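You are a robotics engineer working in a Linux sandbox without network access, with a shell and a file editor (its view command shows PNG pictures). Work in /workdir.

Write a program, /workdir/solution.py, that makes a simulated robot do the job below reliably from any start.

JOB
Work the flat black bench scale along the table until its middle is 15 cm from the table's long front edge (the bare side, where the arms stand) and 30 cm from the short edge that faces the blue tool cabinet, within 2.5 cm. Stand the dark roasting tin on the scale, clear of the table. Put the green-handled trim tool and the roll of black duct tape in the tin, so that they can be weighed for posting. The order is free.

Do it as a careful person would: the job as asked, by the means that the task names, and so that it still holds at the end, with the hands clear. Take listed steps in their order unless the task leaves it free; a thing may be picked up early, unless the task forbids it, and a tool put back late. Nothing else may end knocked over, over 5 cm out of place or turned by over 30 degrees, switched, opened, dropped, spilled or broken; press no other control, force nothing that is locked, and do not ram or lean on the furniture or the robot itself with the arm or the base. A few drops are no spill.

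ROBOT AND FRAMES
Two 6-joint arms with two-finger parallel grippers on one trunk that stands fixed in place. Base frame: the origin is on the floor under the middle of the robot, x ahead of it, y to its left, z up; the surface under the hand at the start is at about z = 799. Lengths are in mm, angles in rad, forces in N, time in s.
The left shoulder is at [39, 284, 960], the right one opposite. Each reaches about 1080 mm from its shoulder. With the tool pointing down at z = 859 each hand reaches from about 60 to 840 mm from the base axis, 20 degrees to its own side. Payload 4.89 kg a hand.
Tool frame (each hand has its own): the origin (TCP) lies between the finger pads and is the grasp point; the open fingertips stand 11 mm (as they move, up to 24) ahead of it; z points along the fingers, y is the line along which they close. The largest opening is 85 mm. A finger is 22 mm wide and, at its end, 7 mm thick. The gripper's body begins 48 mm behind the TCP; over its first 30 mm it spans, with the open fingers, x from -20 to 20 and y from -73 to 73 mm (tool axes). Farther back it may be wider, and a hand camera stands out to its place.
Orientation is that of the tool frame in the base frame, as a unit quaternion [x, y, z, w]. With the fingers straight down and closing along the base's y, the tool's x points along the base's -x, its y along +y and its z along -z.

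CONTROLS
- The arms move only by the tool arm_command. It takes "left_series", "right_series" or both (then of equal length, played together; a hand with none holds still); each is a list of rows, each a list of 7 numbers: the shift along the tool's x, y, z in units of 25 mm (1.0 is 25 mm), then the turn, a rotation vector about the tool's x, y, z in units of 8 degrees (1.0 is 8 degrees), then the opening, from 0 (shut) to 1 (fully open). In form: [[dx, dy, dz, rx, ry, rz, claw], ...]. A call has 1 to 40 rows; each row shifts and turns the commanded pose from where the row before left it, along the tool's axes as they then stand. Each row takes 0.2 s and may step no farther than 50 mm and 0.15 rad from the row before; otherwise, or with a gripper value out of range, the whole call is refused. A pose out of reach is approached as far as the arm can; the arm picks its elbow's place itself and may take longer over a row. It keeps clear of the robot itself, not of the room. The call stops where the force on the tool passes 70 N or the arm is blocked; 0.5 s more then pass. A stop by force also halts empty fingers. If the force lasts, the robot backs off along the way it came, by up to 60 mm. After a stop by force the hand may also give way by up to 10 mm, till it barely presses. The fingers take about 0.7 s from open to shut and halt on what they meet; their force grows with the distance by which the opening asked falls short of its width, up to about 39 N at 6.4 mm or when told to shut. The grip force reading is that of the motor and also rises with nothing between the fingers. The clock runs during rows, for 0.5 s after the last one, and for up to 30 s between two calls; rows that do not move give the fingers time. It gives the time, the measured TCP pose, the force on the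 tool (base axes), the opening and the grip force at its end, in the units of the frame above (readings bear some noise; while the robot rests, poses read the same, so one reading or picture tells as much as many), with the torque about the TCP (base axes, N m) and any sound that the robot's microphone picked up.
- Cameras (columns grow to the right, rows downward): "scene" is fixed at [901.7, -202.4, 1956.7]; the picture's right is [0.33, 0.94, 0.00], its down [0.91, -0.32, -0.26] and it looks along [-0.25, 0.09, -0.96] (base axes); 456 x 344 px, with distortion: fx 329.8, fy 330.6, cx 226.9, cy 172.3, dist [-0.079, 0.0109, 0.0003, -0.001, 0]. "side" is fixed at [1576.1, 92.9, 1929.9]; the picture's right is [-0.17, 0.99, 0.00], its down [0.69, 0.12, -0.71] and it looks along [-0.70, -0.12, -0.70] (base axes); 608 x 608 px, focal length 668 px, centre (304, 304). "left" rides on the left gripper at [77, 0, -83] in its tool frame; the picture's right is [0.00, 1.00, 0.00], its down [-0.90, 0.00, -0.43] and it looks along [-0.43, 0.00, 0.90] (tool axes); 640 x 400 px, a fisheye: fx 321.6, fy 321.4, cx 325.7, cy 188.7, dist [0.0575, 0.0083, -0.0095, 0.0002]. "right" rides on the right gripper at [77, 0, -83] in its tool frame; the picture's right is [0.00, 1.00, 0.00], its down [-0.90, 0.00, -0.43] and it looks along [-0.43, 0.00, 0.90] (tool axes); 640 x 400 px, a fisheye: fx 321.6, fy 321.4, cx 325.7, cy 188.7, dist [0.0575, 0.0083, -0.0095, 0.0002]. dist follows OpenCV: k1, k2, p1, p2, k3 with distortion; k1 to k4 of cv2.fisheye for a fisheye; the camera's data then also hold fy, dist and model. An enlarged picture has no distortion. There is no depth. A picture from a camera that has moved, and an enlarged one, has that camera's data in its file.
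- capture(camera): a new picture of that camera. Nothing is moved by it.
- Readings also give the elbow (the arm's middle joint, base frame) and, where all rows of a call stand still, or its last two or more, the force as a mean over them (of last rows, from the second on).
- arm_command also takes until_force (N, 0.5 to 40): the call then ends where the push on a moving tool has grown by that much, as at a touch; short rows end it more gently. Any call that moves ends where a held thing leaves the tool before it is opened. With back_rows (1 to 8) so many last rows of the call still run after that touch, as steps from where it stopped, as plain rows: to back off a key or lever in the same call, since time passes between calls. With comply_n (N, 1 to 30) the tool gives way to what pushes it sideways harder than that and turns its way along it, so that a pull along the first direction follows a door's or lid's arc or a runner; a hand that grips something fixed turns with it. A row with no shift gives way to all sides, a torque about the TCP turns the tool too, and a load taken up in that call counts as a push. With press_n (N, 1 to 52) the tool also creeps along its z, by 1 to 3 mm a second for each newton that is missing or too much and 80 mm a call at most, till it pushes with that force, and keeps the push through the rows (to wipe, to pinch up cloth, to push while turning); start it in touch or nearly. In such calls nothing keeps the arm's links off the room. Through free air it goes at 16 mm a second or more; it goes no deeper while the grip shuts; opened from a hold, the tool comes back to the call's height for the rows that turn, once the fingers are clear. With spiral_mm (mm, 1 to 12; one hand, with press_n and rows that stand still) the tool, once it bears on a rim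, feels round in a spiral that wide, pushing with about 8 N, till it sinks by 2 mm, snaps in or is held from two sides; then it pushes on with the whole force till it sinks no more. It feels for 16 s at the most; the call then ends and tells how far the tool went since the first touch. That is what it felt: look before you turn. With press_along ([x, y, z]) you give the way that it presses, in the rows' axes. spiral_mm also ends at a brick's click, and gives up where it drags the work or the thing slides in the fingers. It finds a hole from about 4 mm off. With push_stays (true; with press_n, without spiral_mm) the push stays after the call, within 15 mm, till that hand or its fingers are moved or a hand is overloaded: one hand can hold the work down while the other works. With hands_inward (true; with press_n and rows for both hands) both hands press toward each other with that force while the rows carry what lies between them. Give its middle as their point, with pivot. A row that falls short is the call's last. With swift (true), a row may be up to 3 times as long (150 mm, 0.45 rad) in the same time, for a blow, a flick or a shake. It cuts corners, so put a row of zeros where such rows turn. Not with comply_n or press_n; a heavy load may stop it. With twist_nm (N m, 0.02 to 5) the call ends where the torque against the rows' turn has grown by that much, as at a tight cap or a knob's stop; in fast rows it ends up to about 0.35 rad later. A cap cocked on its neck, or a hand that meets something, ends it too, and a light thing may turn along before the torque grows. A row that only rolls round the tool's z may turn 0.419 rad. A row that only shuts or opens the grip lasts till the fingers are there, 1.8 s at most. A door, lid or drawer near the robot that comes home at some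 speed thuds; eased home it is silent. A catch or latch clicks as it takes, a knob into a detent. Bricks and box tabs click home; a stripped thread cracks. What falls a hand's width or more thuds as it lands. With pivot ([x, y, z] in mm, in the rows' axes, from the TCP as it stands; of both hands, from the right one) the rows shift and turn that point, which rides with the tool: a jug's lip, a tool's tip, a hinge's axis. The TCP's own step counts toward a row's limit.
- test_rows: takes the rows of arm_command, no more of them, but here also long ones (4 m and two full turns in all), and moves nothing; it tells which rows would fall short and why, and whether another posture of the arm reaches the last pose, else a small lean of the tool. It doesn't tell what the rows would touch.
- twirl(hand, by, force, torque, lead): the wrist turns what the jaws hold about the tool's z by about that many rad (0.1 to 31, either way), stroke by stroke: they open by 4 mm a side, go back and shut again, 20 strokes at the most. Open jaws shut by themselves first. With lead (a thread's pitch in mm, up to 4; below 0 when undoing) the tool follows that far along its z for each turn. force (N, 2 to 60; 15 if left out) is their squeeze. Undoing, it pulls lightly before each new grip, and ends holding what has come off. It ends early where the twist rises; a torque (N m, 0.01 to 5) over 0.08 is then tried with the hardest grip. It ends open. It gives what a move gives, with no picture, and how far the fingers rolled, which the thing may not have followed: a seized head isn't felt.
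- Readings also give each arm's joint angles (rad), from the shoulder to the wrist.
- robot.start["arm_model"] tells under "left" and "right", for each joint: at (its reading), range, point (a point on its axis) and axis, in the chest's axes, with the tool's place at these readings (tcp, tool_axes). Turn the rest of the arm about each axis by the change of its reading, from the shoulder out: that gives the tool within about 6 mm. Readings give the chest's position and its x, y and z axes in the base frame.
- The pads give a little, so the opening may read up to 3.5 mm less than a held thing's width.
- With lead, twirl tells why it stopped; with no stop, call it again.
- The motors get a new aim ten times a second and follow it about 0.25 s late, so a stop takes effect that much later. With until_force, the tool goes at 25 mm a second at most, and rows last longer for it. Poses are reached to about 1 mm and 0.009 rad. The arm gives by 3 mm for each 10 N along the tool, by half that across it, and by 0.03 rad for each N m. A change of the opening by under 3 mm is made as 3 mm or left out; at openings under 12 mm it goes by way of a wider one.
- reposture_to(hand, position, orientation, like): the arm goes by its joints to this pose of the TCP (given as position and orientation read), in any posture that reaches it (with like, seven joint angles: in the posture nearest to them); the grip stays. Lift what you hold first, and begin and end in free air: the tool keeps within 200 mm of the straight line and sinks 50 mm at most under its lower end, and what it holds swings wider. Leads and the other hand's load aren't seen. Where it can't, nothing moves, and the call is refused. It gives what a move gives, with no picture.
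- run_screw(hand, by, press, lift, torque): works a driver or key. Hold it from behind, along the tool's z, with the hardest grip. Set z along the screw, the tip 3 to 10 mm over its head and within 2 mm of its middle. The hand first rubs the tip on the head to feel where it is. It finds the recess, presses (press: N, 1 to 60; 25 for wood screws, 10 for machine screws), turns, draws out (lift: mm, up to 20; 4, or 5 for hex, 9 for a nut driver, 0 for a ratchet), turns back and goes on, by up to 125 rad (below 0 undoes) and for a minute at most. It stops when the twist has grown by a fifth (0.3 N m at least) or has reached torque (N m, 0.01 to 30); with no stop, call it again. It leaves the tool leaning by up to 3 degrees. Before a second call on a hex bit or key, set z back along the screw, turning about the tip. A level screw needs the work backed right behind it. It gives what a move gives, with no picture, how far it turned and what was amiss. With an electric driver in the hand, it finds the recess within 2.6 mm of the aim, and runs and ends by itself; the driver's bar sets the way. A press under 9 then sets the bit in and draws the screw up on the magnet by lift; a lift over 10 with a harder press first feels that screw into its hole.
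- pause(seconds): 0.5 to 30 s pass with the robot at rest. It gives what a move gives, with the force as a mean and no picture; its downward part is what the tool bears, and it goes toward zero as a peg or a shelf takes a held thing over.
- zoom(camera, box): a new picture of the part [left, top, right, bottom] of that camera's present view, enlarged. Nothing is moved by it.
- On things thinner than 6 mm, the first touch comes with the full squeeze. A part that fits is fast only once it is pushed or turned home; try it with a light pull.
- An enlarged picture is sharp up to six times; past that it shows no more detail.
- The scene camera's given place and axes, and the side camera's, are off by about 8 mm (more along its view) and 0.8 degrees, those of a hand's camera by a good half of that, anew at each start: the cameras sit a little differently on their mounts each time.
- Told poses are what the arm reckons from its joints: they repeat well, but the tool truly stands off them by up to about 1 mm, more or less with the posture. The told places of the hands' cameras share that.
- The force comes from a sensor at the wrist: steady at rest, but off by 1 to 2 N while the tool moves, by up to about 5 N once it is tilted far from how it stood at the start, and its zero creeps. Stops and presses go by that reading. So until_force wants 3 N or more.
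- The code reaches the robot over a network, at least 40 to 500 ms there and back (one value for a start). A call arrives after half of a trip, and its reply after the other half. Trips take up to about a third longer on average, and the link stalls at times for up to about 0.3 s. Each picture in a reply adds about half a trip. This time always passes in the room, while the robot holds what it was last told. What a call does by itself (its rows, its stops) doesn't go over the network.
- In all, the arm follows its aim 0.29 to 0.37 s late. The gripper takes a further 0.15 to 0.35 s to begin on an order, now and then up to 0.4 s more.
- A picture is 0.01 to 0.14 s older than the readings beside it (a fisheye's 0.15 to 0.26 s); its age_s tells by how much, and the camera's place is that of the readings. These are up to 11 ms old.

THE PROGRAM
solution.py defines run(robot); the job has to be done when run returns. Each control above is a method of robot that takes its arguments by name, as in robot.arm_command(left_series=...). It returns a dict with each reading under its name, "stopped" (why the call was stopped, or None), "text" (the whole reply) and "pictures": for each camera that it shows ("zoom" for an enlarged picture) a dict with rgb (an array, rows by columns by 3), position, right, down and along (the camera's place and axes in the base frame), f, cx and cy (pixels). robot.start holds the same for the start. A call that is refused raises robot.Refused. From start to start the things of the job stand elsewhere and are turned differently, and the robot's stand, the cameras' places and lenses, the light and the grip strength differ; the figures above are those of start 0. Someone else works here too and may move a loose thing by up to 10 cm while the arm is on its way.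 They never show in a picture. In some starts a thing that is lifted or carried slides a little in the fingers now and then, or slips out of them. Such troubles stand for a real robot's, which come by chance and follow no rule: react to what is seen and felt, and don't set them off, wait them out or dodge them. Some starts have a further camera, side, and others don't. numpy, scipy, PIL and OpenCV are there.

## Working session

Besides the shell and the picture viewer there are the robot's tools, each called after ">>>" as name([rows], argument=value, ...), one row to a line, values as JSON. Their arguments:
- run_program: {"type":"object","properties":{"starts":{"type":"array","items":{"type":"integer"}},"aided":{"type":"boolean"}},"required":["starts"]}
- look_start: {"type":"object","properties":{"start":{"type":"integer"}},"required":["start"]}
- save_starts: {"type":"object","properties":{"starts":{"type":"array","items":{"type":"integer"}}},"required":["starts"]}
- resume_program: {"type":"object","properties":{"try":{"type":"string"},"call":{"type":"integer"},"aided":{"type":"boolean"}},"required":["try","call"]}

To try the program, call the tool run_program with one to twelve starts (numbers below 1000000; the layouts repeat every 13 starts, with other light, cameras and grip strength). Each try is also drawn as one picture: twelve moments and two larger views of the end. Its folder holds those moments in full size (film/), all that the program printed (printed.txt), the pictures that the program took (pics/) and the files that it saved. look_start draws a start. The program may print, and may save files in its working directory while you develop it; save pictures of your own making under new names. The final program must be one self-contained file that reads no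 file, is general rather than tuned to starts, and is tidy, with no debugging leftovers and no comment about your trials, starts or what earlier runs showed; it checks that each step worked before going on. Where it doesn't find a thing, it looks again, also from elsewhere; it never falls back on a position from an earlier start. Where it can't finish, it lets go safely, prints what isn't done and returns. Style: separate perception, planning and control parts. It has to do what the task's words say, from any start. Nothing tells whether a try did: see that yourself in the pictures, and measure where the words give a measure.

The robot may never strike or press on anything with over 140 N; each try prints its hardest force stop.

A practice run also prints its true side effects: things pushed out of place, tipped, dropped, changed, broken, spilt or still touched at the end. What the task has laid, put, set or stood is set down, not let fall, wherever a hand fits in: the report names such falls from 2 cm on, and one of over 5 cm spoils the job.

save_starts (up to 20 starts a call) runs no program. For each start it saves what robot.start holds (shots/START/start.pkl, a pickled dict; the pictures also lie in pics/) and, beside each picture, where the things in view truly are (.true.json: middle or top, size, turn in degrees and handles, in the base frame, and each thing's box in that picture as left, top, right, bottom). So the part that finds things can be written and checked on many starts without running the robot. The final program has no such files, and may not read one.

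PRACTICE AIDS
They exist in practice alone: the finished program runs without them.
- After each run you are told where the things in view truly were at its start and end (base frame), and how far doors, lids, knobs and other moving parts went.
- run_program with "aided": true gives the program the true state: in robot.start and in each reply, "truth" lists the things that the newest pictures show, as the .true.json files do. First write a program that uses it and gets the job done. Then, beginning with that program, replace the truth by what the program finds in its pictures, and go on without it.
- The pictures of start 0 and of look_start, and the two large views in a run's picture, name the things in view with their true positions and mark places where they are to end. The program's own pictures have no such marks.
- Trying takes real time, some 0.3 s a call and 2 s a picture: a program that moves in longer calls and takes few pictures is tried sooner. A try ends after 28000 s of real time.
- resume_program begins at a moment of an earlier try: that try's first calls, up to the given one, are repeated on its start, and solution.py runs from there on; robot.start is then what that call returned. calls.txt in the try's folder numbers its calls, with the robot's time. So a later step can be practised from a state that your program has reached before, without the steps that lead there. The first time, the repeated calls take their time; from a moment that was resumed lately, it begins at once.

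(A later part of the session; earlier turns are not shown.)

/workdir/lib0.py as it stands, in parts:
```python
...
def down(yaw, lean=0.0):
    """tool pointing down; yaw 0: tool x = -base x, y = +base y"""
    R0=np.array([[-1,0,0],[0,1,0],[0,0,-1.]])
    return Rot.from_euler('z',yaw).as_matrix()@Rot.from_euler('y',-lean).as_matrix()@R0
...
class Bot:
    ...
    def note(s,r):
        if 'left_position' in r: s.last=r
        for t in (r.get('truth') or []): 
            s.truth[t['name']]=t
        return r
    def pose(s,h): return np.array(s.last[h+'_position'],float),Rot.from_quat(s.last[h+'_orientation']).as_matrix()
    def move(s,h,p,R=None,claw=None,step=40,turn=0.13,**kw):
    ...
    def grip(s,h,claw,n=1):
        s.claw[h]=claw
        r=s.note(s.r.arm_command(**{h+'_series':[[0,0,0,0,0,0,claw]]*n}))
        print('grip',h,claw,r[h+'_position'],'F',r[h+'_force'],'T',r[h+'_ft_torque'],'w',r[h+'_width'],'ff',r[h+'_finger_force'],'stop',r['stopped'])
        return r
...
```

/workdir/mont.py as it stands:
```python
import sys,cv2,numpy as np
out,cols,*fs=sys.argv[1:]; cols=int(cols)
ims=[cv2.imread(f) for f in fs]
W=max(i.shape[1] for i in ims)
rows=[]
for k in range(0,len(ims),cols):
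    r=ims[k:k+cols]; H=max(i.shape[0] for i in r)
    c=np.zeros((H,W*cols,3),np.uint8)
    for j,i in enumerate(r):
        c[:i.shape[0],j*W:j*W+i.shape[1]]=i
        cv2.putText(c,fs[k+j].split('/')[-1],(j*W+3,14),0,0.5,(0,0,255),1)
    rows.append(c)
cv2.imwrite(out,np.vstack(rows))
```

View /workdir/v/a.png

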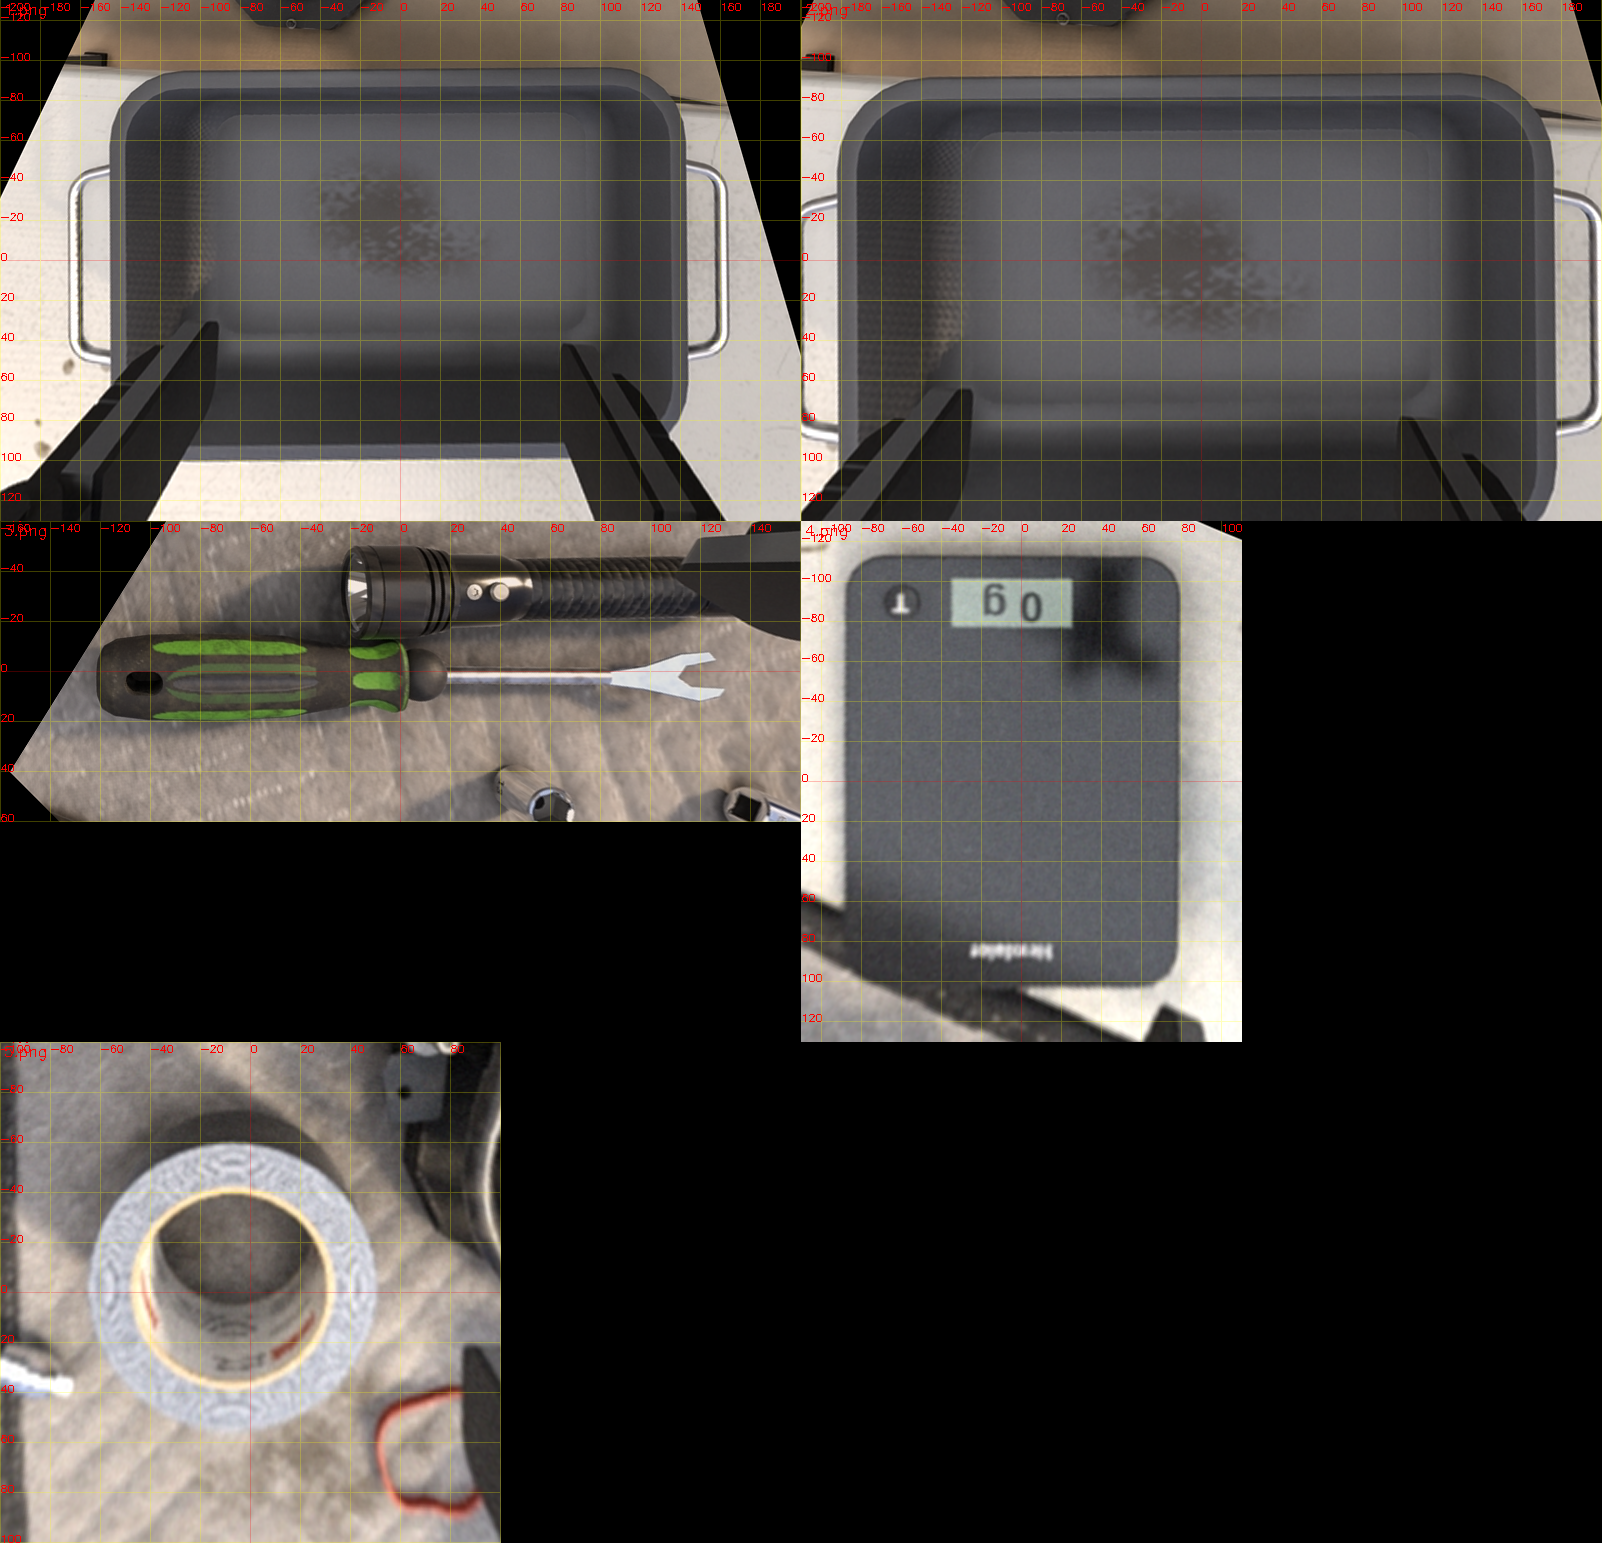

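```bash
cd /workdir; cat lib0.py > solution.py; cat >> solution.py <<'E'
def U(a): return np.array([math.cos(a),math.sin(a)])
def run(robot):
    b=Bot(robot)
    def see(cam='side',names=('bench scale',)):
        r=b.note(robot.capture(camera=cam))
        for t in r['truth']:
            if t['name'] in names: print('   TRUTH',t['name'],t['centre'],t['yaw'],t['tilt'],t['foot_top_z'])
    b.move('left',[450,400,1100],down(0))
    s=b.truth['bench scale']; c=np.array(s['centre'][:2]); a=math.radians(s['yaw']+90)
    goal=np.array([430,-300.])
    ex,ey=U(a),U(a+math.pi/2)
    R=down(a+math.pi/2)
    p=c+ey*(85+11+12)+ex*30
    b.move('right',[*p,900],R)
    b.move('right',[*p,830],R,step=20)
    b.move('right',[*p,790],R,step=3,until_force=5)
    z=b.pose('right')[0][2]
    b.move('right',[*p,z+5],R)
    see('right')
    p=p-ey*12
    b.move('right',[*p,z+5],R,step=4)
    d=(goal-c)
    for k in range(1,4):
        b.move('right',[*(p+d*k/3),z+5],R,step=6)
        see()
    p=p+d+ey*10
    b.move('right',[*p,z+5],R,step=6)
    b.move('right',[*p,950],R)
    b.move('right',[350,-550,1100],down(0))
    see()
    t=b.truth['roasting tin']; c=np.array(t['centre'][:2]); a=math.radians(t['yaw']+90)
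    ex=U(a); R=down(a-math.pi/2)
    p=c+ex*93
    b.move('left',[*p,900],R,claw=0.55)
    b.move('left',[*p,830],R,step=10)
    see('left',('roasting tin',))
    b.grip('left',0.0); b.grip('left',0.0,3)
    see('side',('roasting tin',))
    b.move('left',[*p,860],R,step=5)
    see('side',('roasting tin',))
    b.move('left',[*p,920],R,step=10)
    print(robot.pause(seconds=1)['text'])
    see('side',('roasting tin',))
    see('left',('roasting tin',))
    robot.zoom(camera='side',box=[390,160,590,360])
    b.move('left',[500,100,920],down(-math.pi),step=15,turn=0.06)
    print(robot.pause(seconds=1)['text'])
    see('side',('roasting tin',))
    robot.zoom(camera='side',box=[280,160,480,360])
E
```

```text
(no output)
```

>>> run_program(starts=[0], aided=true)

```text
start 0: the program ran to its end; ended at 50 s after 34 calls; force stops 0; side effects: drip tray is still touched; picture: runs/003_start0/film.png
truly, at the start (base frame, mm): bench scale middle [463.0, -154.0, 806.0], turned -65.0 degrees; bare table strip top [425.0, 200.0, 797.0], turned -90.0 degrees; roasting tin middle [362.0, 302.0, 822.0], turned -86.0 degrees; bench scale pan top [479.0, -146.0, 815.0], turned -65.0 degrees; trim clip tool middle [736.0, 248.0, 813.0], turned -90.0 degrees; duct tape roll middle [843.0, -449.0, 824.0], turned -90.0 degrees; bench scale tare button middle [408.0, -240.0, 816.0], slid to -0.0 (shut 0.0, open 2.0); near third captive bolt middle [700.0, -270.0, 842.0], slid to -0.0 (shut 0.0, open 10.0); near second captive bolt middle [684.0, -168.0, 842.0], slid to -0.0 (shut 0.0, open 10.0); rail bolt middle [735.0, -255.0, 853.0], turned -90.0 degrees; rail bolt middle [720.0, -148.0, 853.0], turned -90.0 degrees; port gasket middle [747.0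, -193.0, 869.0], turned -90.0 degrees; port gasket middle [762.0, -295.0, 869.0], turned -90.0 degrees; near right captive bolt middle [742.0, -366.0, 849.0], slid to -0.0 (shut 0.0, open 10.0); oil-stained paper wad middle [752.0, -293.0, 832.0]; port gasket middle [731.0, -88.0, 869.0], turned -90.0 degrees
truly, at the end (base frame, mm): bench scale middle [447.0, -77.0, 806.0], turned -65.0 degrees; bare table strip top [425.0, 200.0, 797.0], turned -90.0 degrees; roasting tin middle [499.0, 182.0, 885.0], turned -180.0 degrees; bench scale pan top [463.0, -70.0, 815.0], turned -65.0 degrees; trim clip tool middle [736.0, 248.0, 813.0], turned -90.0 degrees; duct tape roll middle [843.0, -449.0, 824.0], turned -90.0 degrees; pliers handle middle [761.0, 84.0, 805.0], turned to -0.0 degrees (shut 0.0, open 22.0); universal joint middle [755.0, 28.0, 807.0], turned 57.0 degrees; hose pliers middle [772.0, 102.0, 805.0], turned -90.0 degrees; swivel drive middle [764.0, 14.0, 807.0], turned to 0.0 degrees (shut -10.0, open 115.0); port gasket middle [731.0, -88.0, 869.0], turned -90.0 degrees; bench scale tare button middle [392.0, -164.0, 816.0], slid to -0.0 (shut 0.0, open 2.0); magnetic pick-up tool middle [798.0, 75.0, 812.0], turned 140.0 degrees; port gasket middle [784.0, -38.0, 869.0], turned -90.0 degrees; flashlight button middle [741.0, 293.0, 834.0], slid to -0.0 (shut 0.0, open 2.0); star-drive screw middle [792.0, 171.0, 806.0], turned -163.0 degrees
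truly, parts that move: bench scale tare button slides from 0 (shut) to 2 (open) mm: -0 at the start, -0 to -0 on the way, -0 at the end; near third captive bolt slides from 0 (shut) to 10 (open) mm: -0 at the start, -0 to -0 on the way, -0 at the end; near second captive bolt slides from 0 (shut) to 10 (open) mm: -0 at the start, -0 to -0 on the way, -0 at the end; near right captive bolt slides from 0 (shut) to 10 (open) mm: -0 at the start, -0 to -0 on the way, -0 at the end; near left captive bolt slides from 0 (shut) to 10 (open) mm: -0 at the start, -0 to -0 on the way, -0 at the end; swivel drive turns from -10 (shut) to 115 (open) degrees: 0 at the start, 0 to 0 on the way, 0 at the end; pliers handle turns from 0 (shut) to 22 (open) degrees: -0 at the start, -0 to -0 on the way, -0 at the end; lockout tail cap turns from 0 (shut) to 90 (open) degrees: 0 at the start, 0 to 0 on the way, 0 at the end
left 0.0 [452.9, 308.2, 831.5] F [-3.1, 1.6, 6.9] T [-0.11, 1.73, -0.09] w 16.1 ff 36.1 stop None
grip left 0.0 [452.9, 308.2, 831.4] F [-3.2, 1.6, 6.6] T [-0.13, 1.73, -0.12] w 16.1 ff 36.0 stop None
   TRUTH roasting tin [364.0, 302.0, 823.0] -86.0 1 [797.0, 850.0]
move left [455. 308. 860.] -> [454.7, 308.5, 858.9] F [-2.4, -0.4, 2.1] T [-0.02, 0.98, 0.08] w 12.2 ff 35.2 stop None t 37.5 []
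   TRUTH roasting tin [369.0, 302.0, 837.0] -86.0 11 [794.0, 880.0]
move left [455. 308. 920.] -> [453.8, 308.4, 919.6] F [0.6, -0.1, -7.0] T [0.04, -0.41, 0.0] w 10.1 ff 36.2 stop None t 39.8 []
t: 41.5
left_position: [454.1, 308.4, 919.8]
left_orientation: [0.682, 0.731, 0.011, 0.01]
left_force: [0.1, 0.0, -6.6]
left_mean force: [0.2, -0.06, -6.69]
left_ft_torque: [0.03, -0.48, -0.01]
left_width: 10.1
left_finger_force: 35.8
left_joint angles: [-0.056, -0.098, 0.0, 2.278, 2.21, 1.573, -1.559]
left_elbow: [19.0, 410.8, 1382.8]
right_position: [348.2, -549.9, 1099.8]
right_orientation: [0.003, 1.0, -0.002, 0.0]
right_force: [-0.2, 0.1, -0.2]
right_mean force: [-0.07, -0.14, 0.16]
right_ft_torque: [-0.01, -0.02, 0.01]
right_width: 85.0
right_finger_force: 0.0
right_joint angles: [-0.859, -0.506, 0.0, 2.051, 1.548, 1.573, -0.853]
right_elbow: [-68.8, -258.9, 1331.8]
chest position: [0.1, 0.0, 959.8]
chest axes: [[1.0, 0.0, -0.0001], [0.0, 1.0, -0.0001], [0.0001, 0.0001, 1.0]]
   TRUTH roasting tin [373.0, 303.0, 884.0] -86.0 19 [826.0, 941.0]
   TRUTH roasting tin [373.0, 303.0, 883.0] -86.0 19 [826.0, 941.0]
move left [500 100 920] -> [499.4, 99.6, 919.2] F [0.7, 0.3, -6.5] T [-0.55, 0.1, -0.01] w 10.5 ff 35.9 stop None t 48.4 []
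t: 50.0
left_position: [499.5, 99.4, 919.5]
left_orientation: [1.0, 0.001, -0.002, -0.001]
left_force: [0.6, 0.5, -6.4]
left_mean force: [0.64, 0.35, -6.38]
left_ft_torque: [-0.56, 0.08, -0.01]
left_width: 10.5
left_finger_force: 36.1
left_joint angles: [0.38, 0.232, 0.0, 1.908, 2.136, 1.571, -2.759]
left_elbow: [148.0, 376.9, 1374.1]
right_position: [348.3, -549.9, 1099.7]
right_orientation: [0.003, 1.0, -0.002, 0.0]
right_force: [-0.4, -0.3, 0.7]
right_mean force: [-0.28, -0.07, 0.36]
right_ft_torque: [0.03, -0.03, 0.01]
right_width: 85.0
right_finger_force: 0.1
right_joint angles: [-0.859, -0.506, 0.0, 2.051, 1.548, 1.573, -0.853]
right_elbow: [-68.8, -258.9, 1331.8]
chest position: [0.1, -0.1, 959.8]
chest axes: [[1.0, 0.0, -0.0001], [0.0, 1.0, 0.0], [0.0001, 0.0, 1.0]]
   TRUTH roasting tin [499.0, 182.0, 885.0] -180.0 18 [829.0, 940.0]
```

```bash
cd /workdir; head -32 runs/003_start0/printed.txt; ls runs/003_start0/pics | grep png
```

```text
move left [ 450  400 1100] -> [449.7, 400.4, 1100.1] F [0.6, 0.6, -0.6] T [-0.08, 0.08, 0.0] w 85.0 ff 0.0 stop None t 1.9 []
move right [445. -43. 900.] -> [444.6, -43.5, 900.3] F [-0.4, -0.7, 0.4] T [0.1, -0.06, 0.01] w 85.0 ff 0.1 stop None t 5.9 []
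move right [445. -43. 830.] -> [444.2, -43.5, 829.4] F [0.1, -0.1, 0.6] T [0.02, 0.01, 0.01] w 85.0 ff 0.1 stop None t 7.4 []
move right [445. -43. 790.] -> [444.3, -43.3, 825.9] F [0.1, -0.4, 0.6] T [0.06, 0.01, -0.01] w 85.0 ff 0.4 stop stopped in row 4 (right hand): the force on the tool changed by as much as was asked; the commanded pose now lies on the row's line, as far along as the tool got t 8.9 []
move right [445. -43. 831.] -> [444.4, -43.6, 831.2] F [0.3, -0.4, 0.0] T [0.05, 0.05, -0.01] w 85.0 ff 0.0 stop None t 9.8 []
   TRUTH bench scale [447.0, -77.0, 806.0] -65.0 0 [797.0, 815.0]
move right [450. -54. 831.] -> [449.9, -54.3, 830.6] F [-0.4, -0.3, 0.3] T [0.03, -0.04, 0.0] w 85.0 ff 0.1 stop None t 11.4 []
move right [ 439. -103.  831.] -> [438.9, -103.4, 829.9] F [0.3, -0.1, 0.4] T [0.01, 0.07, 0.0] w 85.0 ff 0.0 stop None t 13.9 []
   TRUTH bench scale [447.0, -77.0, 806.0] -65.0 0 [797.0, 815.0]
move right [ 428. -152.  831.] -> [427.7, -151.6, 830.6] F [-0.5, -0.3, 0.4] T [0.03, -0.04, 0.0] w 85.0 ff 0.1 stop None t 16.7 []
   TRUTH bench scale [447.0, -77.0, 806.0] -65.0 0 [797.0, 815.0]
move right [ 417. -200.  831.] -> [415.7, -199.9, 830.2] F [-0.2, 0.2, 0.5] T [-0.03, -0.03, 0.0] w 85.0 ff 0.1 stop None t 19.4 []
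   TRUTH bench scale [447.0, -77.0, 806.0] -65.0 0 [797.0, 815.0]
move right [ 412. -191.  831.] -> [412.7, -191.3, 831.3] F [0.2, -0.8, 0.3] T [0.11, 0.02, 0.0] w 85.0 ff 0.1 stop None t 20.7 []
move right [ 412. -191.  950.] -> [412.0, -191.9, 950.2] F [0.3, -0.5, -0.2] T [0.06, 0.03, -0.01] w 85.0 ff 0.1 stop None t 22.1 []
move right [ 350 -550 1100] -> [348.1, -550.0, 1099.9] F [0.5, 0.4, -0.1] T [-0.06, 0.1, 0.0] w 85.0 ff 0.1 stop None t 26.0 []
   TRUTH bench scale [447.0, -77.0, 806.0] -65.0 0 [797.0, 815.0]
move left [455. 308. 900.] -> [454.6, 308.3, 900.3] F [0.1, -0.2, 0.4] T [0.02, 0.0, 0.01] w 47.2 ff 0.1 stop None t 29.3 []
move left [455. 308. 830.] -> [455.0, 308.5, 829.3] F [0.4, 0.4, -0.6] T [-0.06, 0.06, 0.01] w 47.2 ff 0.1 stop None t 31.7 []
   TRUTH roasting tin [362.0, 302.0, 822.0] -86.0 0 [797.0, 847.0]
grip left 0.0 [452.9, 308.2, 831.5] F [-3.1, 1.6, 6.9] T [-0.11, 1.73, -0.09] w 16.1 ff 36.1 stop None
grip left 0.0 [452.9, 308.2, 831.4] F [-3.2, 1.6, 6.6] T [-0.13, 1.73, -0.12] w 16.1 ff 36.0 stop None
   TRUTH roasting tin [364.0, 302.0, 823.0] -86.0 1 [797.0, 850.0]
move left [455. 308. 860.] -> [454.7, 308.5, 858.9] F [-2.4, -0.4, 2.1] T [-0.02, 0.98, 0.08] w 12.2 ff 35.2 stop None t 37.5 []
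   TRUTH roasting tin [369.0, 302.0, 837.0] -86.0 11 [794.0, 880.0]
move left [455. 308. 920.] -> [453.8, 308.4, 919.6] F [0.6, -0.1, -7.0] T [0.04, -0.41, 0.0] w 10.1 ff 36.2 stop None t 39.8 []
t: 41.5
left_position: [454.1, 308.4, 919.8]
left_orientation: [0.682, 0.731, 0.011, 0.01]
left_force: [0.1, 0.0, -6.6]
left_mean force: [0.2, -0.06, -6.69]
left_ft_torque: [0.03, -0.48, -0.01]
000_left.png
000_right.png
000_scene.png
000_side.png
007_right.png
011_side.png
014_side.png
016_side.png
021_side.png
025_left.png
029_side.png
031_side.png
035_side.png
036_left.png
037_zoom.png
041_side.png
042_zoom.png
```

View /workdir/runs/003_start0/film.png

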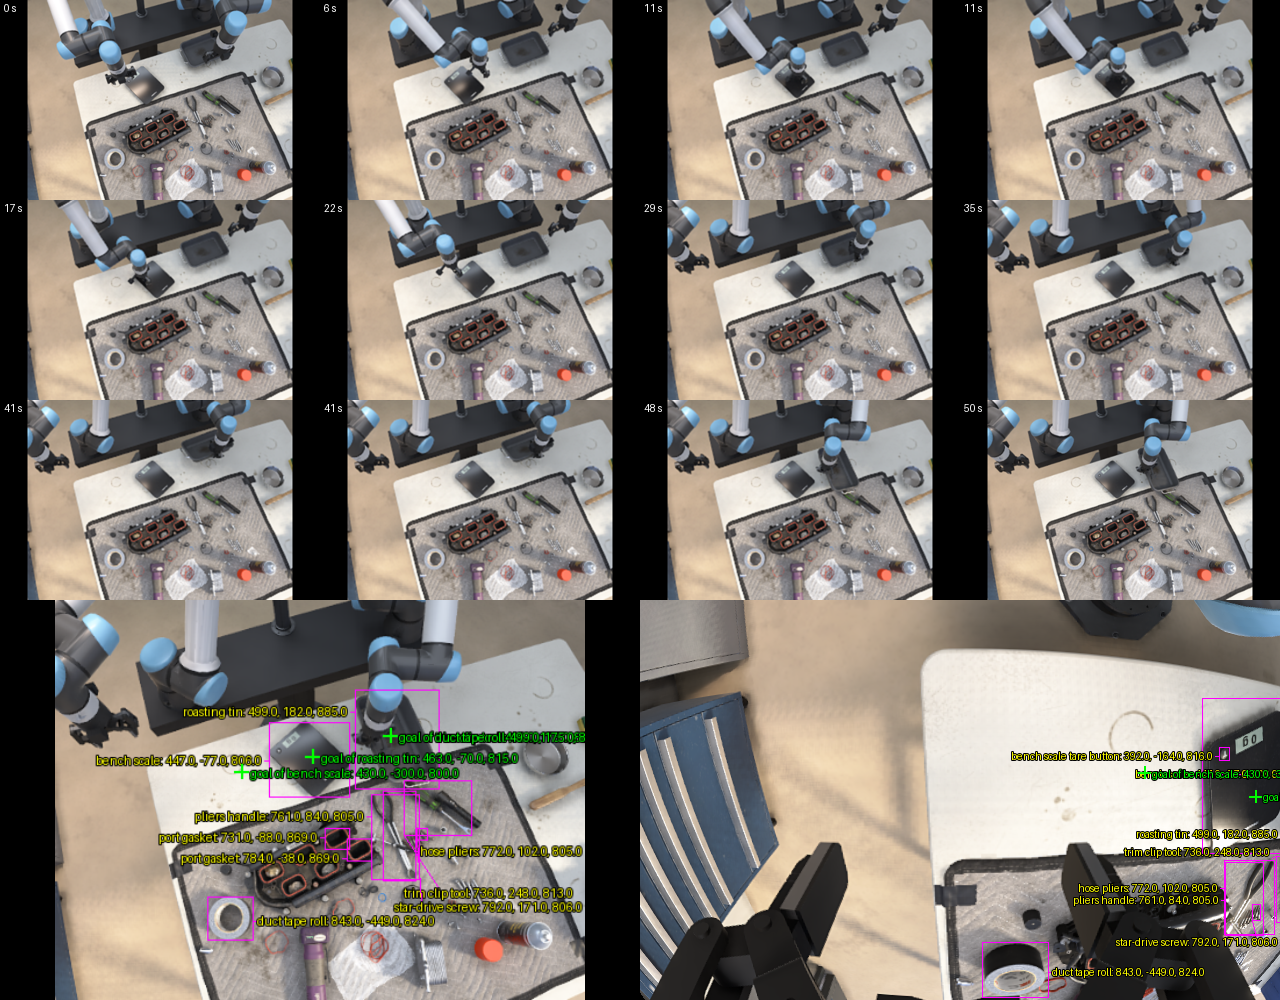

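```bash
cd /workdir; P=runs/003_start0/pics; python3 mont.py v/a.png 2 $P/025_left.png $P/036_left.png $P/037_zoom.png $P/042_zoom.png
```

```text
(no output)
```

View /workdir/v/a.png

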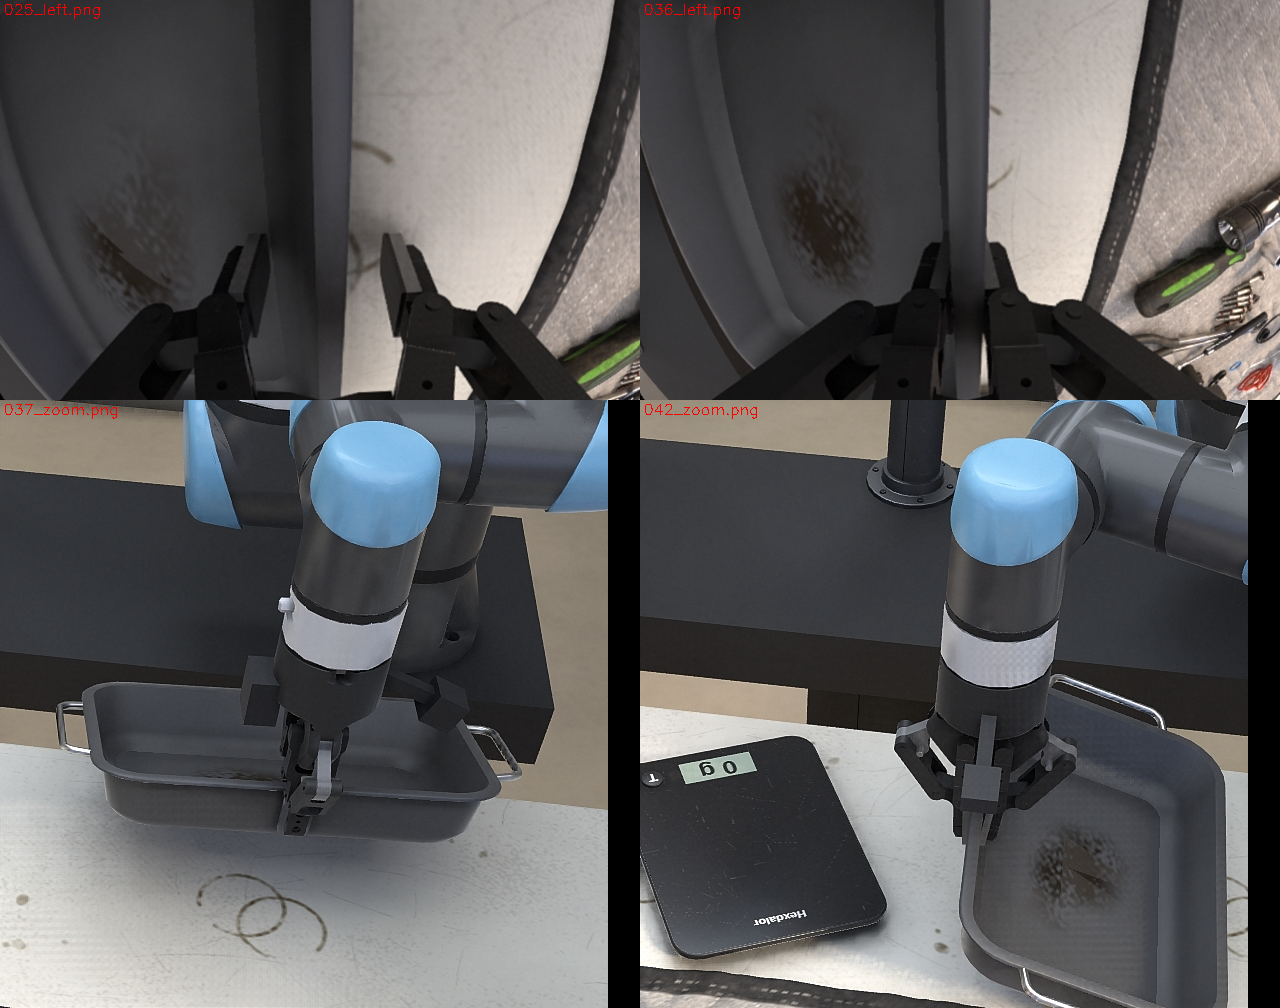

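```bash
cd /workdir; cat lib0.py > solution.py; cat >> solution.py <<'E'
def U(a): return np.array([math.cos(a),math.sin(a)])
def leaned(yaw,out,ang):
    ax=np.cross([0,0,1],[*out,0])
    return Rot.from_rotvec(ax*ang).as_matrix()@down(yaw)
def run(robot):
    b=Bot(robot)
    def see(cam='side',names=('bench scale',)):
        r=b.note(robot.capture(camera=cam))
        for t in r['truth']:
            if t['name'] in names: print('   TRUTH',t['name'],t['centre'],t['yaw'],t['tilt'],t['foot_top_z'])
    b.move('left',[450,400,1100],down(0))
    for k in range(2):
        s=b.truth['bench scale']; c=np.array(s['centre'][:2]); a=math.radians(s['yaw']+90)
        goal=np.array([430,-300.])
        ex,ey=U(a),U(a+math.pi/2)
        R=down(a+math.pi/2)
        p=c+ey*(85+11+12)+ex*30
        b.move('right',[*p,860],R)
        see('right')
    b.move('right',[*p,830],R,step=20)
    b.move('right',[*p,790],R,step=3,until_force=5)
    z=b.pose('right')[0][2]
    b.move('right',[*p,z+5],R)
    see('right')
    p=p-ey*12
    b.move('right',[*p,z+5],R,step=4)
    d=(goal-c)
    for k in range(1,4):
        b.move('right',[*(p+d*k/3),z+5],R,step=6)
        see()
    p=p+d+ey*10
    b.move('right',[*p,z+5],R,step=6)
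    b.move('right',[*p,950],R)
    b.move('right',[350,-650,1100],down(0))
    see()
    t=b.truth['roasting tin']; c=np.array(t['centre'][:2]); a=math.radians(t['yaw']+90)
    ex=U(a); R=leaned(a+math.pi/2,ex,math.radians(17))
    p=np.array([*(c+ex*92),833]); zt=R[:,2]
    b.move('left',p-zt*70,R,claw=0.55)
    b.move('left',p,R,step=10)
    see('left',('roasting tin',))
    b.grip('left',0.0); b.grip('left',0.0,3)
    see('side',('roasting tin',))
    b.move('left',p+[0,0,20],R,step=5)
    see('side',('roasting tin',))
    b.move('left',p+[0,0,60],R,step=10)
    see('side',('roasting tin',))
    s=b.truth['bench scale']; cs=np.array(s['centre'][:2]); as_=math.radians(s['yaw']+90)
    q=cs+U(as_)*(23-92)
    Rm=leaned(a,U(a-math.pi/2),math.radians(17))
    b.move('left',[480,100,893],Rm,step=15,turn=0.06)
    R2=leaned(as_-math.pi/2,-U(as_),math.radians(17))
    b.move('left',[*q,893],R2,step=15,turn=0.06)
    see('side',('roasting tin',))
    b.move('left',[*q,840],R2,step=2,until_force=4)
    see('side',('roasting tin',))
    b.move('left',b.pose('left')[0]-[0,0,5],R2,step=2,until_force=3)
    see('side',('roasting tin',))
    b.grip('left',0.5,2)
    see('side',('roasting tin','bench scale'))
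    b.move('left',b.pose('left')[0]-R2[:,2]*80,R2,step=15)
    b.move('left',[450,100,1000],down(0))
    see('side',('roasting tin','bench scale'))
E
```

```text
(no output)
```

>>> run_program(starts=[0], aided=true)

```text
start 0: the program ran to its end; ended at 68 s after 42 calls; force stops 0; side effects: none; picture: runs/004_start0/film.png
truly, at the start (base frame, mm): bench scale middle [463.0, -154.0, 806.0], turned -65.0 degrees; bare table strip top [425.0, 200.0, 797.0], turned -90.0 degrees; roasting tin middle [362.0, 302.0, 822.0], turned -86.0 degrees; bench scale pan top [479.0, -146.0, 815.0], turned -65.0 degrees; trim clip tool middle [736.0, 248.0, 813.0], turned -90.0 degrees; duct tape roll middle [843.0, -449.0, 824.0], turned -90.0 degrees; bench scale tare button middle [408.0, -240.0, 816.0], slid to -0.0 (shut 0.0, open 2.0); near third captive bolt middle [700.0, -270.0, 842.0], slid to -0.0 (shut 0.0, open 10.0); near second captive bolt middle [684.0, -168.0, 842.0], slid to -0.0 (shut 0.0, open 10.0); rail bolt middle [735.0, -255.0, 853.0], turned -90.0 degrees; rail bolt middle [720.0, -148.0, 853.0], turned -90.0 degrees; port gasket middle [747.0, -193.0, 869.0], turned -90.0 degrees; port gasket middle [762.0, -295.0, 869.0], turned -90.0 degrees; near right captive bolt middle [742.0, -366.0, 849.0], slid to -0.0 (shut 0.0, open 10.0); oil-stained paper wad middle [752.0, -293.0, 832.0]; port gasket middle [731.0, -88.0, 869.0], turned -90.0 degrees
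truly, at the end (base frame, mm): bench scale middle [472.0, -280.0, 806.0], turned -63.0 degrees; bare table strip top [425.0, 200.0, 797.0], turned -90.0 degrees; roasting tin middle [490.0, -271.0, 840.0], turned 117.0 degrees; bench scale pan top [488.0, -272.0, 815.0], turned -63.0 degrees; trim clip tool middle [736.0, 248.0, 813.0], turned -90.0 degrees; duct tape roll middle [843.0, -449.0, 824.0], turned -90.0 degrees; port gasket middle [731.0, -88.0, 869.0], turned -90.0 degrees; universal joint middle [755.0, 28.0, 807.0], turned 57.0 degrees; pliers handle middle [761.0, 84.0, 805.0], turned to -0.0 degrees (shut 0.0, open 22.0); hose pliers middle [772.0, 102.0, 805.0], turned -90.0 degrees; swivel drive middle [764.0, 14.0, 807.0], turned to 0.0 degrees (shut -10.0, open 115.0); port gasket middle [784.0, -38.0, 869.0], turned -90.0 degrees; magnetic pick-up tool middle [798.0, 75.0, 812.0], turned 140.0 degrees; rail bolt middle [720.0, -148.0, 853.0], turned -90.0 degrees; flashlight middle [756.0, 302.0, 817.0], turned -58.0 degrees; star-drive screw middle [792.0, 171.0, 806.0], turned -163.0 degrees
truly, parts that move: bench scale tare button slides from 0 (shut) to 2 (open) mm: -0 at the start, -0 to -0 on the way, -0 at the end; near third captive bolt slides from 0 (shut) to 10 (open) mm: -0 at the start, -0 to -0 on the way, -0 at the end; near second captive bolt slides from 0 (shut) to 10 (open) mm: -0 at the start, -0 to -0 on the way, -0 at the end; near right captive bolt slides from 0 (shut) to 10 (open) mm: -0 at the start, -0 to -0 on the way, -0 at the end; near left captive bolt slides from 0 (shut) to 10 (open) mm: -0 at the start, -0 to -0 on the way, -0 at the end; swivel drive turns from -10 (shut) to 115 (open) degrees: 0 at the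 start, 0 to 0 on the way, 0 at the end; pliers handle turns from 0 (shut) to 22 (open) degrees: -0 at the start, -0 to -0 on the way, -0 at the end; lockout tail cap turns from 0 (shut) to 90 (open) degrees: 0 at the start, 0 to 0 on the way, 0 at the end
 -> [453.4, 308.3, 833.1] F [0.2, 1.7, 0.4] T [-0.21, 0.03, 0.08] w 47.2 ff 0.1 stop None t 34.2 []
   TRUTH roasting tin [362.0, 302.0, 822.0] -86.0 0 [797.0, 847.0]
grip left 0.0 [453.2, 308.3, 832.8] F [-0.9, 2.2, 0.4] T [-0.31, 0.34, 0.04] w 12.2 ff 35.1 stop None
grip left 0.0 [453.2, 308.3, 832.8] F [-0.7, 2.6, 0.2] T [-0.37, 0.37, 0.05] w 12.2 ff 35.4 stop None
   TRUTH roasting tin [363.0, 302.0, 822.0] -86.0 0 [797.0, 847.0]
move left [454. 308. 853.] -> [454.5, 308.0, 853.6] F [0.8, 1.8, -5.3] T [-0.21, -0.25, 0.08] w 11.2 ff 38.6 stop None t 40.0 []
   TRUTH roasting tin [367.0, 302.0, 831.0] -86.0 7 [795.0, 868.0]
move left [454. 308. 893.] -> [453.5, 308.3, 892.6] F [0.4, 2.2, -6.2] T [-0.23, -0.44, 0.05] w 10.8 ff 38.2 stop None t 41.9 []
   TRUTH roasting tin [367.0, 303.0, 868.0] -86.0 8 [828.0, 907.0]
move left [480 100 893] -> [480.5, 100.5, 892.5] F [1.3, 0.7, -6.6] T [-0.61, 0.12, 0.05] w 10.8 ff 38.6 stop None t 48.4 []
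move left [ 411. -311.  893.] -> [407.1, -310.4, 892.1] F [1.1, -1.2, -6.6] T [-0.07, 0.59, 0.08] w 10.8 ff 38.4 stop None t 54.8 []
   TRUTH roasting tin [485.0, -272.0, 868.0] 117.0 8 [827.0, 908.0]
move left [ 411. -311.  840.] -> [409.6, -311.9, 859.6] F [1.5, -1.4, -5.4] T [-0.03, 0.3, 0.07] w 12.2 ff 35.3 stop stopped in row 20 (left hand): the force on the tool changed by as much as was asked; the commanded pose now lies on the row's line, as far along as the tool got t 59.6 []
   TRUTH roasting tin [490.0, -272.0, 844.0] 117.0 3 [814.0, 874.0]
move left [ 410. -312.  855.] -> [409.8, -311.8, 859.6] F [1.1, -2.1, -4.9] T [0.35, 0.28, 0.07] w 12.2 ff 35.1 stop stopped in row 3 (left hand): the force on the tool changed by as much as was asked; the commanded pose now lies on the row's line, as far along as the tool got t 61.0 []
   TRUTH roasting tin [490.0, -272.0, 844.0] 117.0 3 [814.0, 874.0]
grip left 0.5 [410.1, -311.7, 859.7] F [1.4, -1.1, -1.2] T [0.17, 0.12, 0.08] w 42.7 ff 0.0 stop None
   TRUTH bench scale [472.0, -280.0, 806.0] -63.0 0 [797.0, 815.0]
   TRUTH roasting tin [490.0, -271.0, 840.0] 117.0 0 [815.0, 865.0]
move left [ 389. -322.  936.] -> [388.6, -322.1, 935.7] F [1.0, -1.0, -0.6] T [0.15, 0.08, 0.07] w 42.7 ff 0.0 stop None t 65.1 []
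move left [ 450  100 1000] -> [451.5, 99.7, 1001.1] F [0.1, 0.0, -0.8] T [-0.01, 0.01, -0.01] w 42.7 ff 0.0 stop None t 68.1 []
   TRUTH bench scale [472.0, -280.0, 806.0] -63.0 0 [797.0, 815.0]
   TRUTH roasting tin [490.0, -271.0, 840.0] 117.0 0 [815.0, 865.0]
```

```bash
cd /workdir; cat runs/004_start0/printed.txt | cut -c1-220
```

```text
move left [ 450  400 1100] -> [449.7, 400.4, 1100.1] F [0.6, 0.6, -0.6] T [-0.08, 0.08, 0.0] w 85.0 ff 0.0 stop None t 1.9 []
move right [445. -43. 860.] -> [444.0, -43.5, 860.3] F [-0.2, -0.6, 0.5] T [0.09, -0.04, 0.01] w 85.0 ff 0.1 stop None t 5.9 []
   TRUTH bench scale [463.0, -154.0, 806.0] -65.0 0 [797.0, 815.0]
move right [445. -43. 860.] -> [444.9, -43.9, 859.6] F [-0.3, -0.6, 0.3] T [0.07, -0.04, 0.02] w 85.0 ff 0.0 stop None t 7.0 []
   TRUTH bench scale [463.0, -154.0, 806.0] -65.0 0 [797.0, 815.0]
move right [445. -43. 830.] -> [444.5, -43.6, 830.0] F [-0.2, -0.4, 0.5] T [0.04, -0.02, 0.01] w 85.0 ff 0.1 stop None t 8.3 []
move right [445. -43. 790.] -> [444.1, -43.6, 807.8] F [0.3, 0.0, 1.1] T [0.01, 0.04, 0.01] w 85.0 ff 0.1 stop stopped in row 10 (right hand): the force on the tool changed by as much as was asked; the commanded pose now
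move right [445. -43. 813.] -> [444.1, -43.7, 812.8] F [-0.5, -0.1, 0.2] T [0.01, -0.05, 0.0] w 85.0 ff 0.1 stop None t 11.9 []
   TRUTH bench scale [463.0, -154.0, 806.0] -65.0 0 [797.0, 815.0]
move right [450. -54. 813.] -> [450.2, -54.1, 813.0] F [-0.6, -0.3, 0.5] T [0.03, -0.06, 0.0] w 85.0 ff 0.0 stop None t 13.4 []
move right [ 439. -103.  813.] -> [438.1, -102.1, 813.3] F [-0.8, 3.9, 2.8] T [-0.05, -0.01, 0.07] w 85.0 ff 0.2 stop None t 16.0 []
   TRUTH bench scale [469.0, -193.0, 806.0] -65.0 0 [797.0, 815.0]
move right [ 428. -152.  813.] -> [426.8, -152.2, 811.7] F [-1.0, 4.4, -0.7] T [-0.05, 0.06, 0.21] w 85.0 ff 0.1 stop None t 18.8 []
   TRUTH bench scale [473.0, -236.0, 806.0] -64.0 0 [797.0, 815.0]
move right [ 417. -200.  813.] -> [416.1, -199.5, 813.1] F [-2.4, 3.7, 1.7] T [0.11, 0.01, 0.25] w 85.0 ff 0.0 stop None t 21.5 []
   TRUTH bench scale [472.0, -280.0, 806.0] -63.0 0 [797.0, 815.0]
move right [ 412. -191.  813.] -> [413.3, -192.5, 812.9] F [-0.3, -0.4, 0.0] T [0.05, -0.05, 0.01] w 85.0 ff 0.0 stop None t 22.9 []
move right [ 412. -191.  950.] -> [412.2, -192.4, 950.2] F [-0.1, -0.4, 0.3] T [0.04, -0.01, -0.01] w 85.0 ff 0.1 stop None t 24.4 []
move right [ 350 -650 1100] -> [351.0, -650.2, 1098.6] F [-0.2, 0.0, 0.3] T [-0.02, 0.01, -0.01] w 85.0 ff 0.1 stop None t 28.3 []
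   TRUTH bench scale [472.0, -280.0, 806.0] -63.0 0 [797.0, 815.0]
move left [474. 310. 900.] -> [474.3, 309.4, 900.4] F [0.7, 2.4, 0.5] T [-0.31, 0.09, 0.09] w 47.2 ff 0.1 stop None t 31.9 []
move left [454. 308. 833.] -> [453.4, 308.3, 833.1] F [0.2, 1.7, 0.4] T [-0.21, 0.03, 0.08] w 47.2 ff 0.1 stop None t 34.2 []
   TRUTH roasting tin [362.0, 302.0, 822.0] -86.0 0 [797.0, 847.0]
grip left 0.0 [453.2, 308.3, 832.8] F [-0.9, 2.2, 0.4] T [-0.31, 0.34, 0.04] w 12.2 ff 35.1 stop None
grip left 0.0 [453.2, 308.3, 832.8] F [-0.7, 2.6, 0.2] T [-0.37, 0.37, 0.05] w 12.2 ff 35.4 stop None
   TRUTH roasting tin [363.0, 302.0, 822.0] -86.0 0 [797.0, 847.0]
move left [454. 308. 853.] -> [454.5, 308.0, 853.6] F [0.8, 1.8, -5.3] T [-0.21, -0.25, 0.08] w 11.2 ff 38.6 stop None t 40.0 []
   TRUTH roasting tin [367.0, 302.0, 831.0] -86.0 7 [795.0, 868.0]
move left [454. 308. 893.] -> [453.5, 308.3, 892.6] F [0.4, 2.2, -6.2] T [-0.23, -0.44, 0.05] w 10.8 ff 38.2 stop None t 41.9 []
   TRUTH roasting tin [367.0, 303.0, 868.0] -86.0 8 [828.0, 907.0]
move left [480 100 893] -> [480.5, 100.5, 892.5] F [1.3, 0.7, -6.6] T [-0.61, 0.12, 0.05] w 10.8 ff 38.6 stop None t 48.4 []
move left [ 411. -311.  893.] -> [407.1, -310.4, 892.1] F [1.1, -1.2, -6.6] T [-0.07, 0.59, 0.08] w 10.8 ff 38.4 stop None t 54.8 []
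   TRUTH roasting tin [485.0, -272.0, 868.0] 117.0 8 [827.0, 908.0]
move left [ 411. -311.  840.] -> [409.6, -311.9, 859.6] F [1.5, -1.4, -5.4] T [-0.03, 0.3, 0.07] w 12.2 ff 35.3 stop stopped in row 20 (left hand): the force on the tool changed by as much as was asked; the commanded pos
   TRUTH roasting tin [490.0, -272.0, 844.0] 117.0 3 [814.0, 874.0]
move left [ 410. -312.  855.] -> [409.8, -311.8, 859.6] F [1.1, -2.1, -4.9] T [0.35, 0.28, 0.07] w 12.2 ff 35.1 stop stopped in row 3 (left hand): the force on the tool changed by as much as was asked; the commanded pose
   TRUTH roasting tin [490.0, -272.0, 844.0] 117.0 3 [814.0, 874.0]
grip left 0.5 [410.1, -311.7, 859.7] F [1.4, -1.1, -1.2] T [0.17, 0.12, 0.08] w 42.7 ff 0.0 stop None
   TRUTH bench scale [472.0, -280.0, 806.0] -63.0 0 [797.0, 815.0]
   TRUTH roasting tin [490.0, -271.0, 840.0] 117.0 0 [815.0, 865.0]
move left [ 389. -322.  936.] -> [388.6, -322.1, 935.7] F [1.0, -1.0, -0.6] T [0.15, 0.08, 0.07] w 42.7 ff 0.0 stop None t 65.1 []
move left [ 450  100 1000] -> [451.5, 99.7, 1001.1] F [0.1, 0.0, -0.8] T [-0.01, 0.01, -0.01] w 42.7 ff 0.0 stop None t 68.1 []
   TRUTH bench scale [472.0, -280.0, 806.0] -63.0 0 [797.0, 815.0]
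   TRUTH roasting tin [490.0, -271.0, 840.0] 117.0 0 [815.0, 865.0]
```

```bash
cd /workdir; cat lib0.py > solution.py; cat >> solution.py <<'E'
def U(a): return np.array([math.cos(a),math.sin(a)])
def leaned(yaw,out,ang):
    ax=np.cross([0,0,1],[*out,0])
    return Rot.from_rotvec(ax*ang).as_matrix()@down(yaw)
def run(robot):
    b=Bot(robot)
    def see(cam='side',names=('bench scale',)):
        r=b.note(robot.capture(camera=cam))
        for t in r['truth']:
            if t['name'] in names: print('   TRUTH',t['name'],t['centre'],t['yaw'],t['tilt'],t['foot_top_z'])
    tc=np.array([490,-271.]); ta=math.radians(27); ex,ey=U(ta),U(ta+math.pi/2)
    a=math.radians(32); p=np.array([736,248])-U(a)*58+U(a-math.pi/2)*3
    R=down(a)
    b.move('left',[*p,900],R,claw=0.65)
    see('left',('trim clip tool',))
    b.move('left',[*p,826],R,step=10)
    b.grip('left',0); b.grip('left',0,2)
    see('left',('trim clip tool','flashlight'))
    b.move('left',[*p,910],R,step=10)
    b.grip('left',0,4)
    see('left',('trim clip tool','flashlight'))
    q=tc+ey*58+ex*25
    R=down(ta-math.pi/2+math.radians(10))
    b.move('left',[520,0,910],down(-0.3),step=20)
    b.move('left',[*q,910],R,step=20)
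    see('left',('trim clip tool',))
    b.move('left',[*q,830],R,step=3,until_force=3)
    b.grip('left',0.55)
    see('left',('trim clip tool','roasting tin'))
    b.move('left',[*q,960],R,step=20)
    b.move('left',[450,400,1050],down(0))
    c=np.array([843,-449.]); R=down(math.pi/2); p=c+[-48,0]
    b.move('right',[*p,920],R,claw=0.6)
    see('right',('duct tape roll',))
    b.move('right',[*p,836],R,step=10)
    b.grip('right',0); b.grip('right',0,2)
    b.move('right',[*p,925],R,step=10)
    b.grip('right',0,4)
    see('right',('duct tape roll',))
    q=tc-ey*62-ex*20+ey*48
    R=down(ta)
    b.move('right',[*q,925],R,step=20)
    see('right',('duct tape roll',))
    b.move('right',[*q,840],R,step=3,until_force=3)
    b.grip('right',0.5)
    see('right',('duct tape roll','trim clip tool','roasting tin'))
    b.move('right',[*q,1000],R,step=20)
    see('right',('duct tape roll','trim clip tool','roasting tin'))
    b.move('right',[350,-650,1100],down(0))
    robot.zoom(camera='side',box=[150,230,330,410])
E
```

```text
(no output)
```

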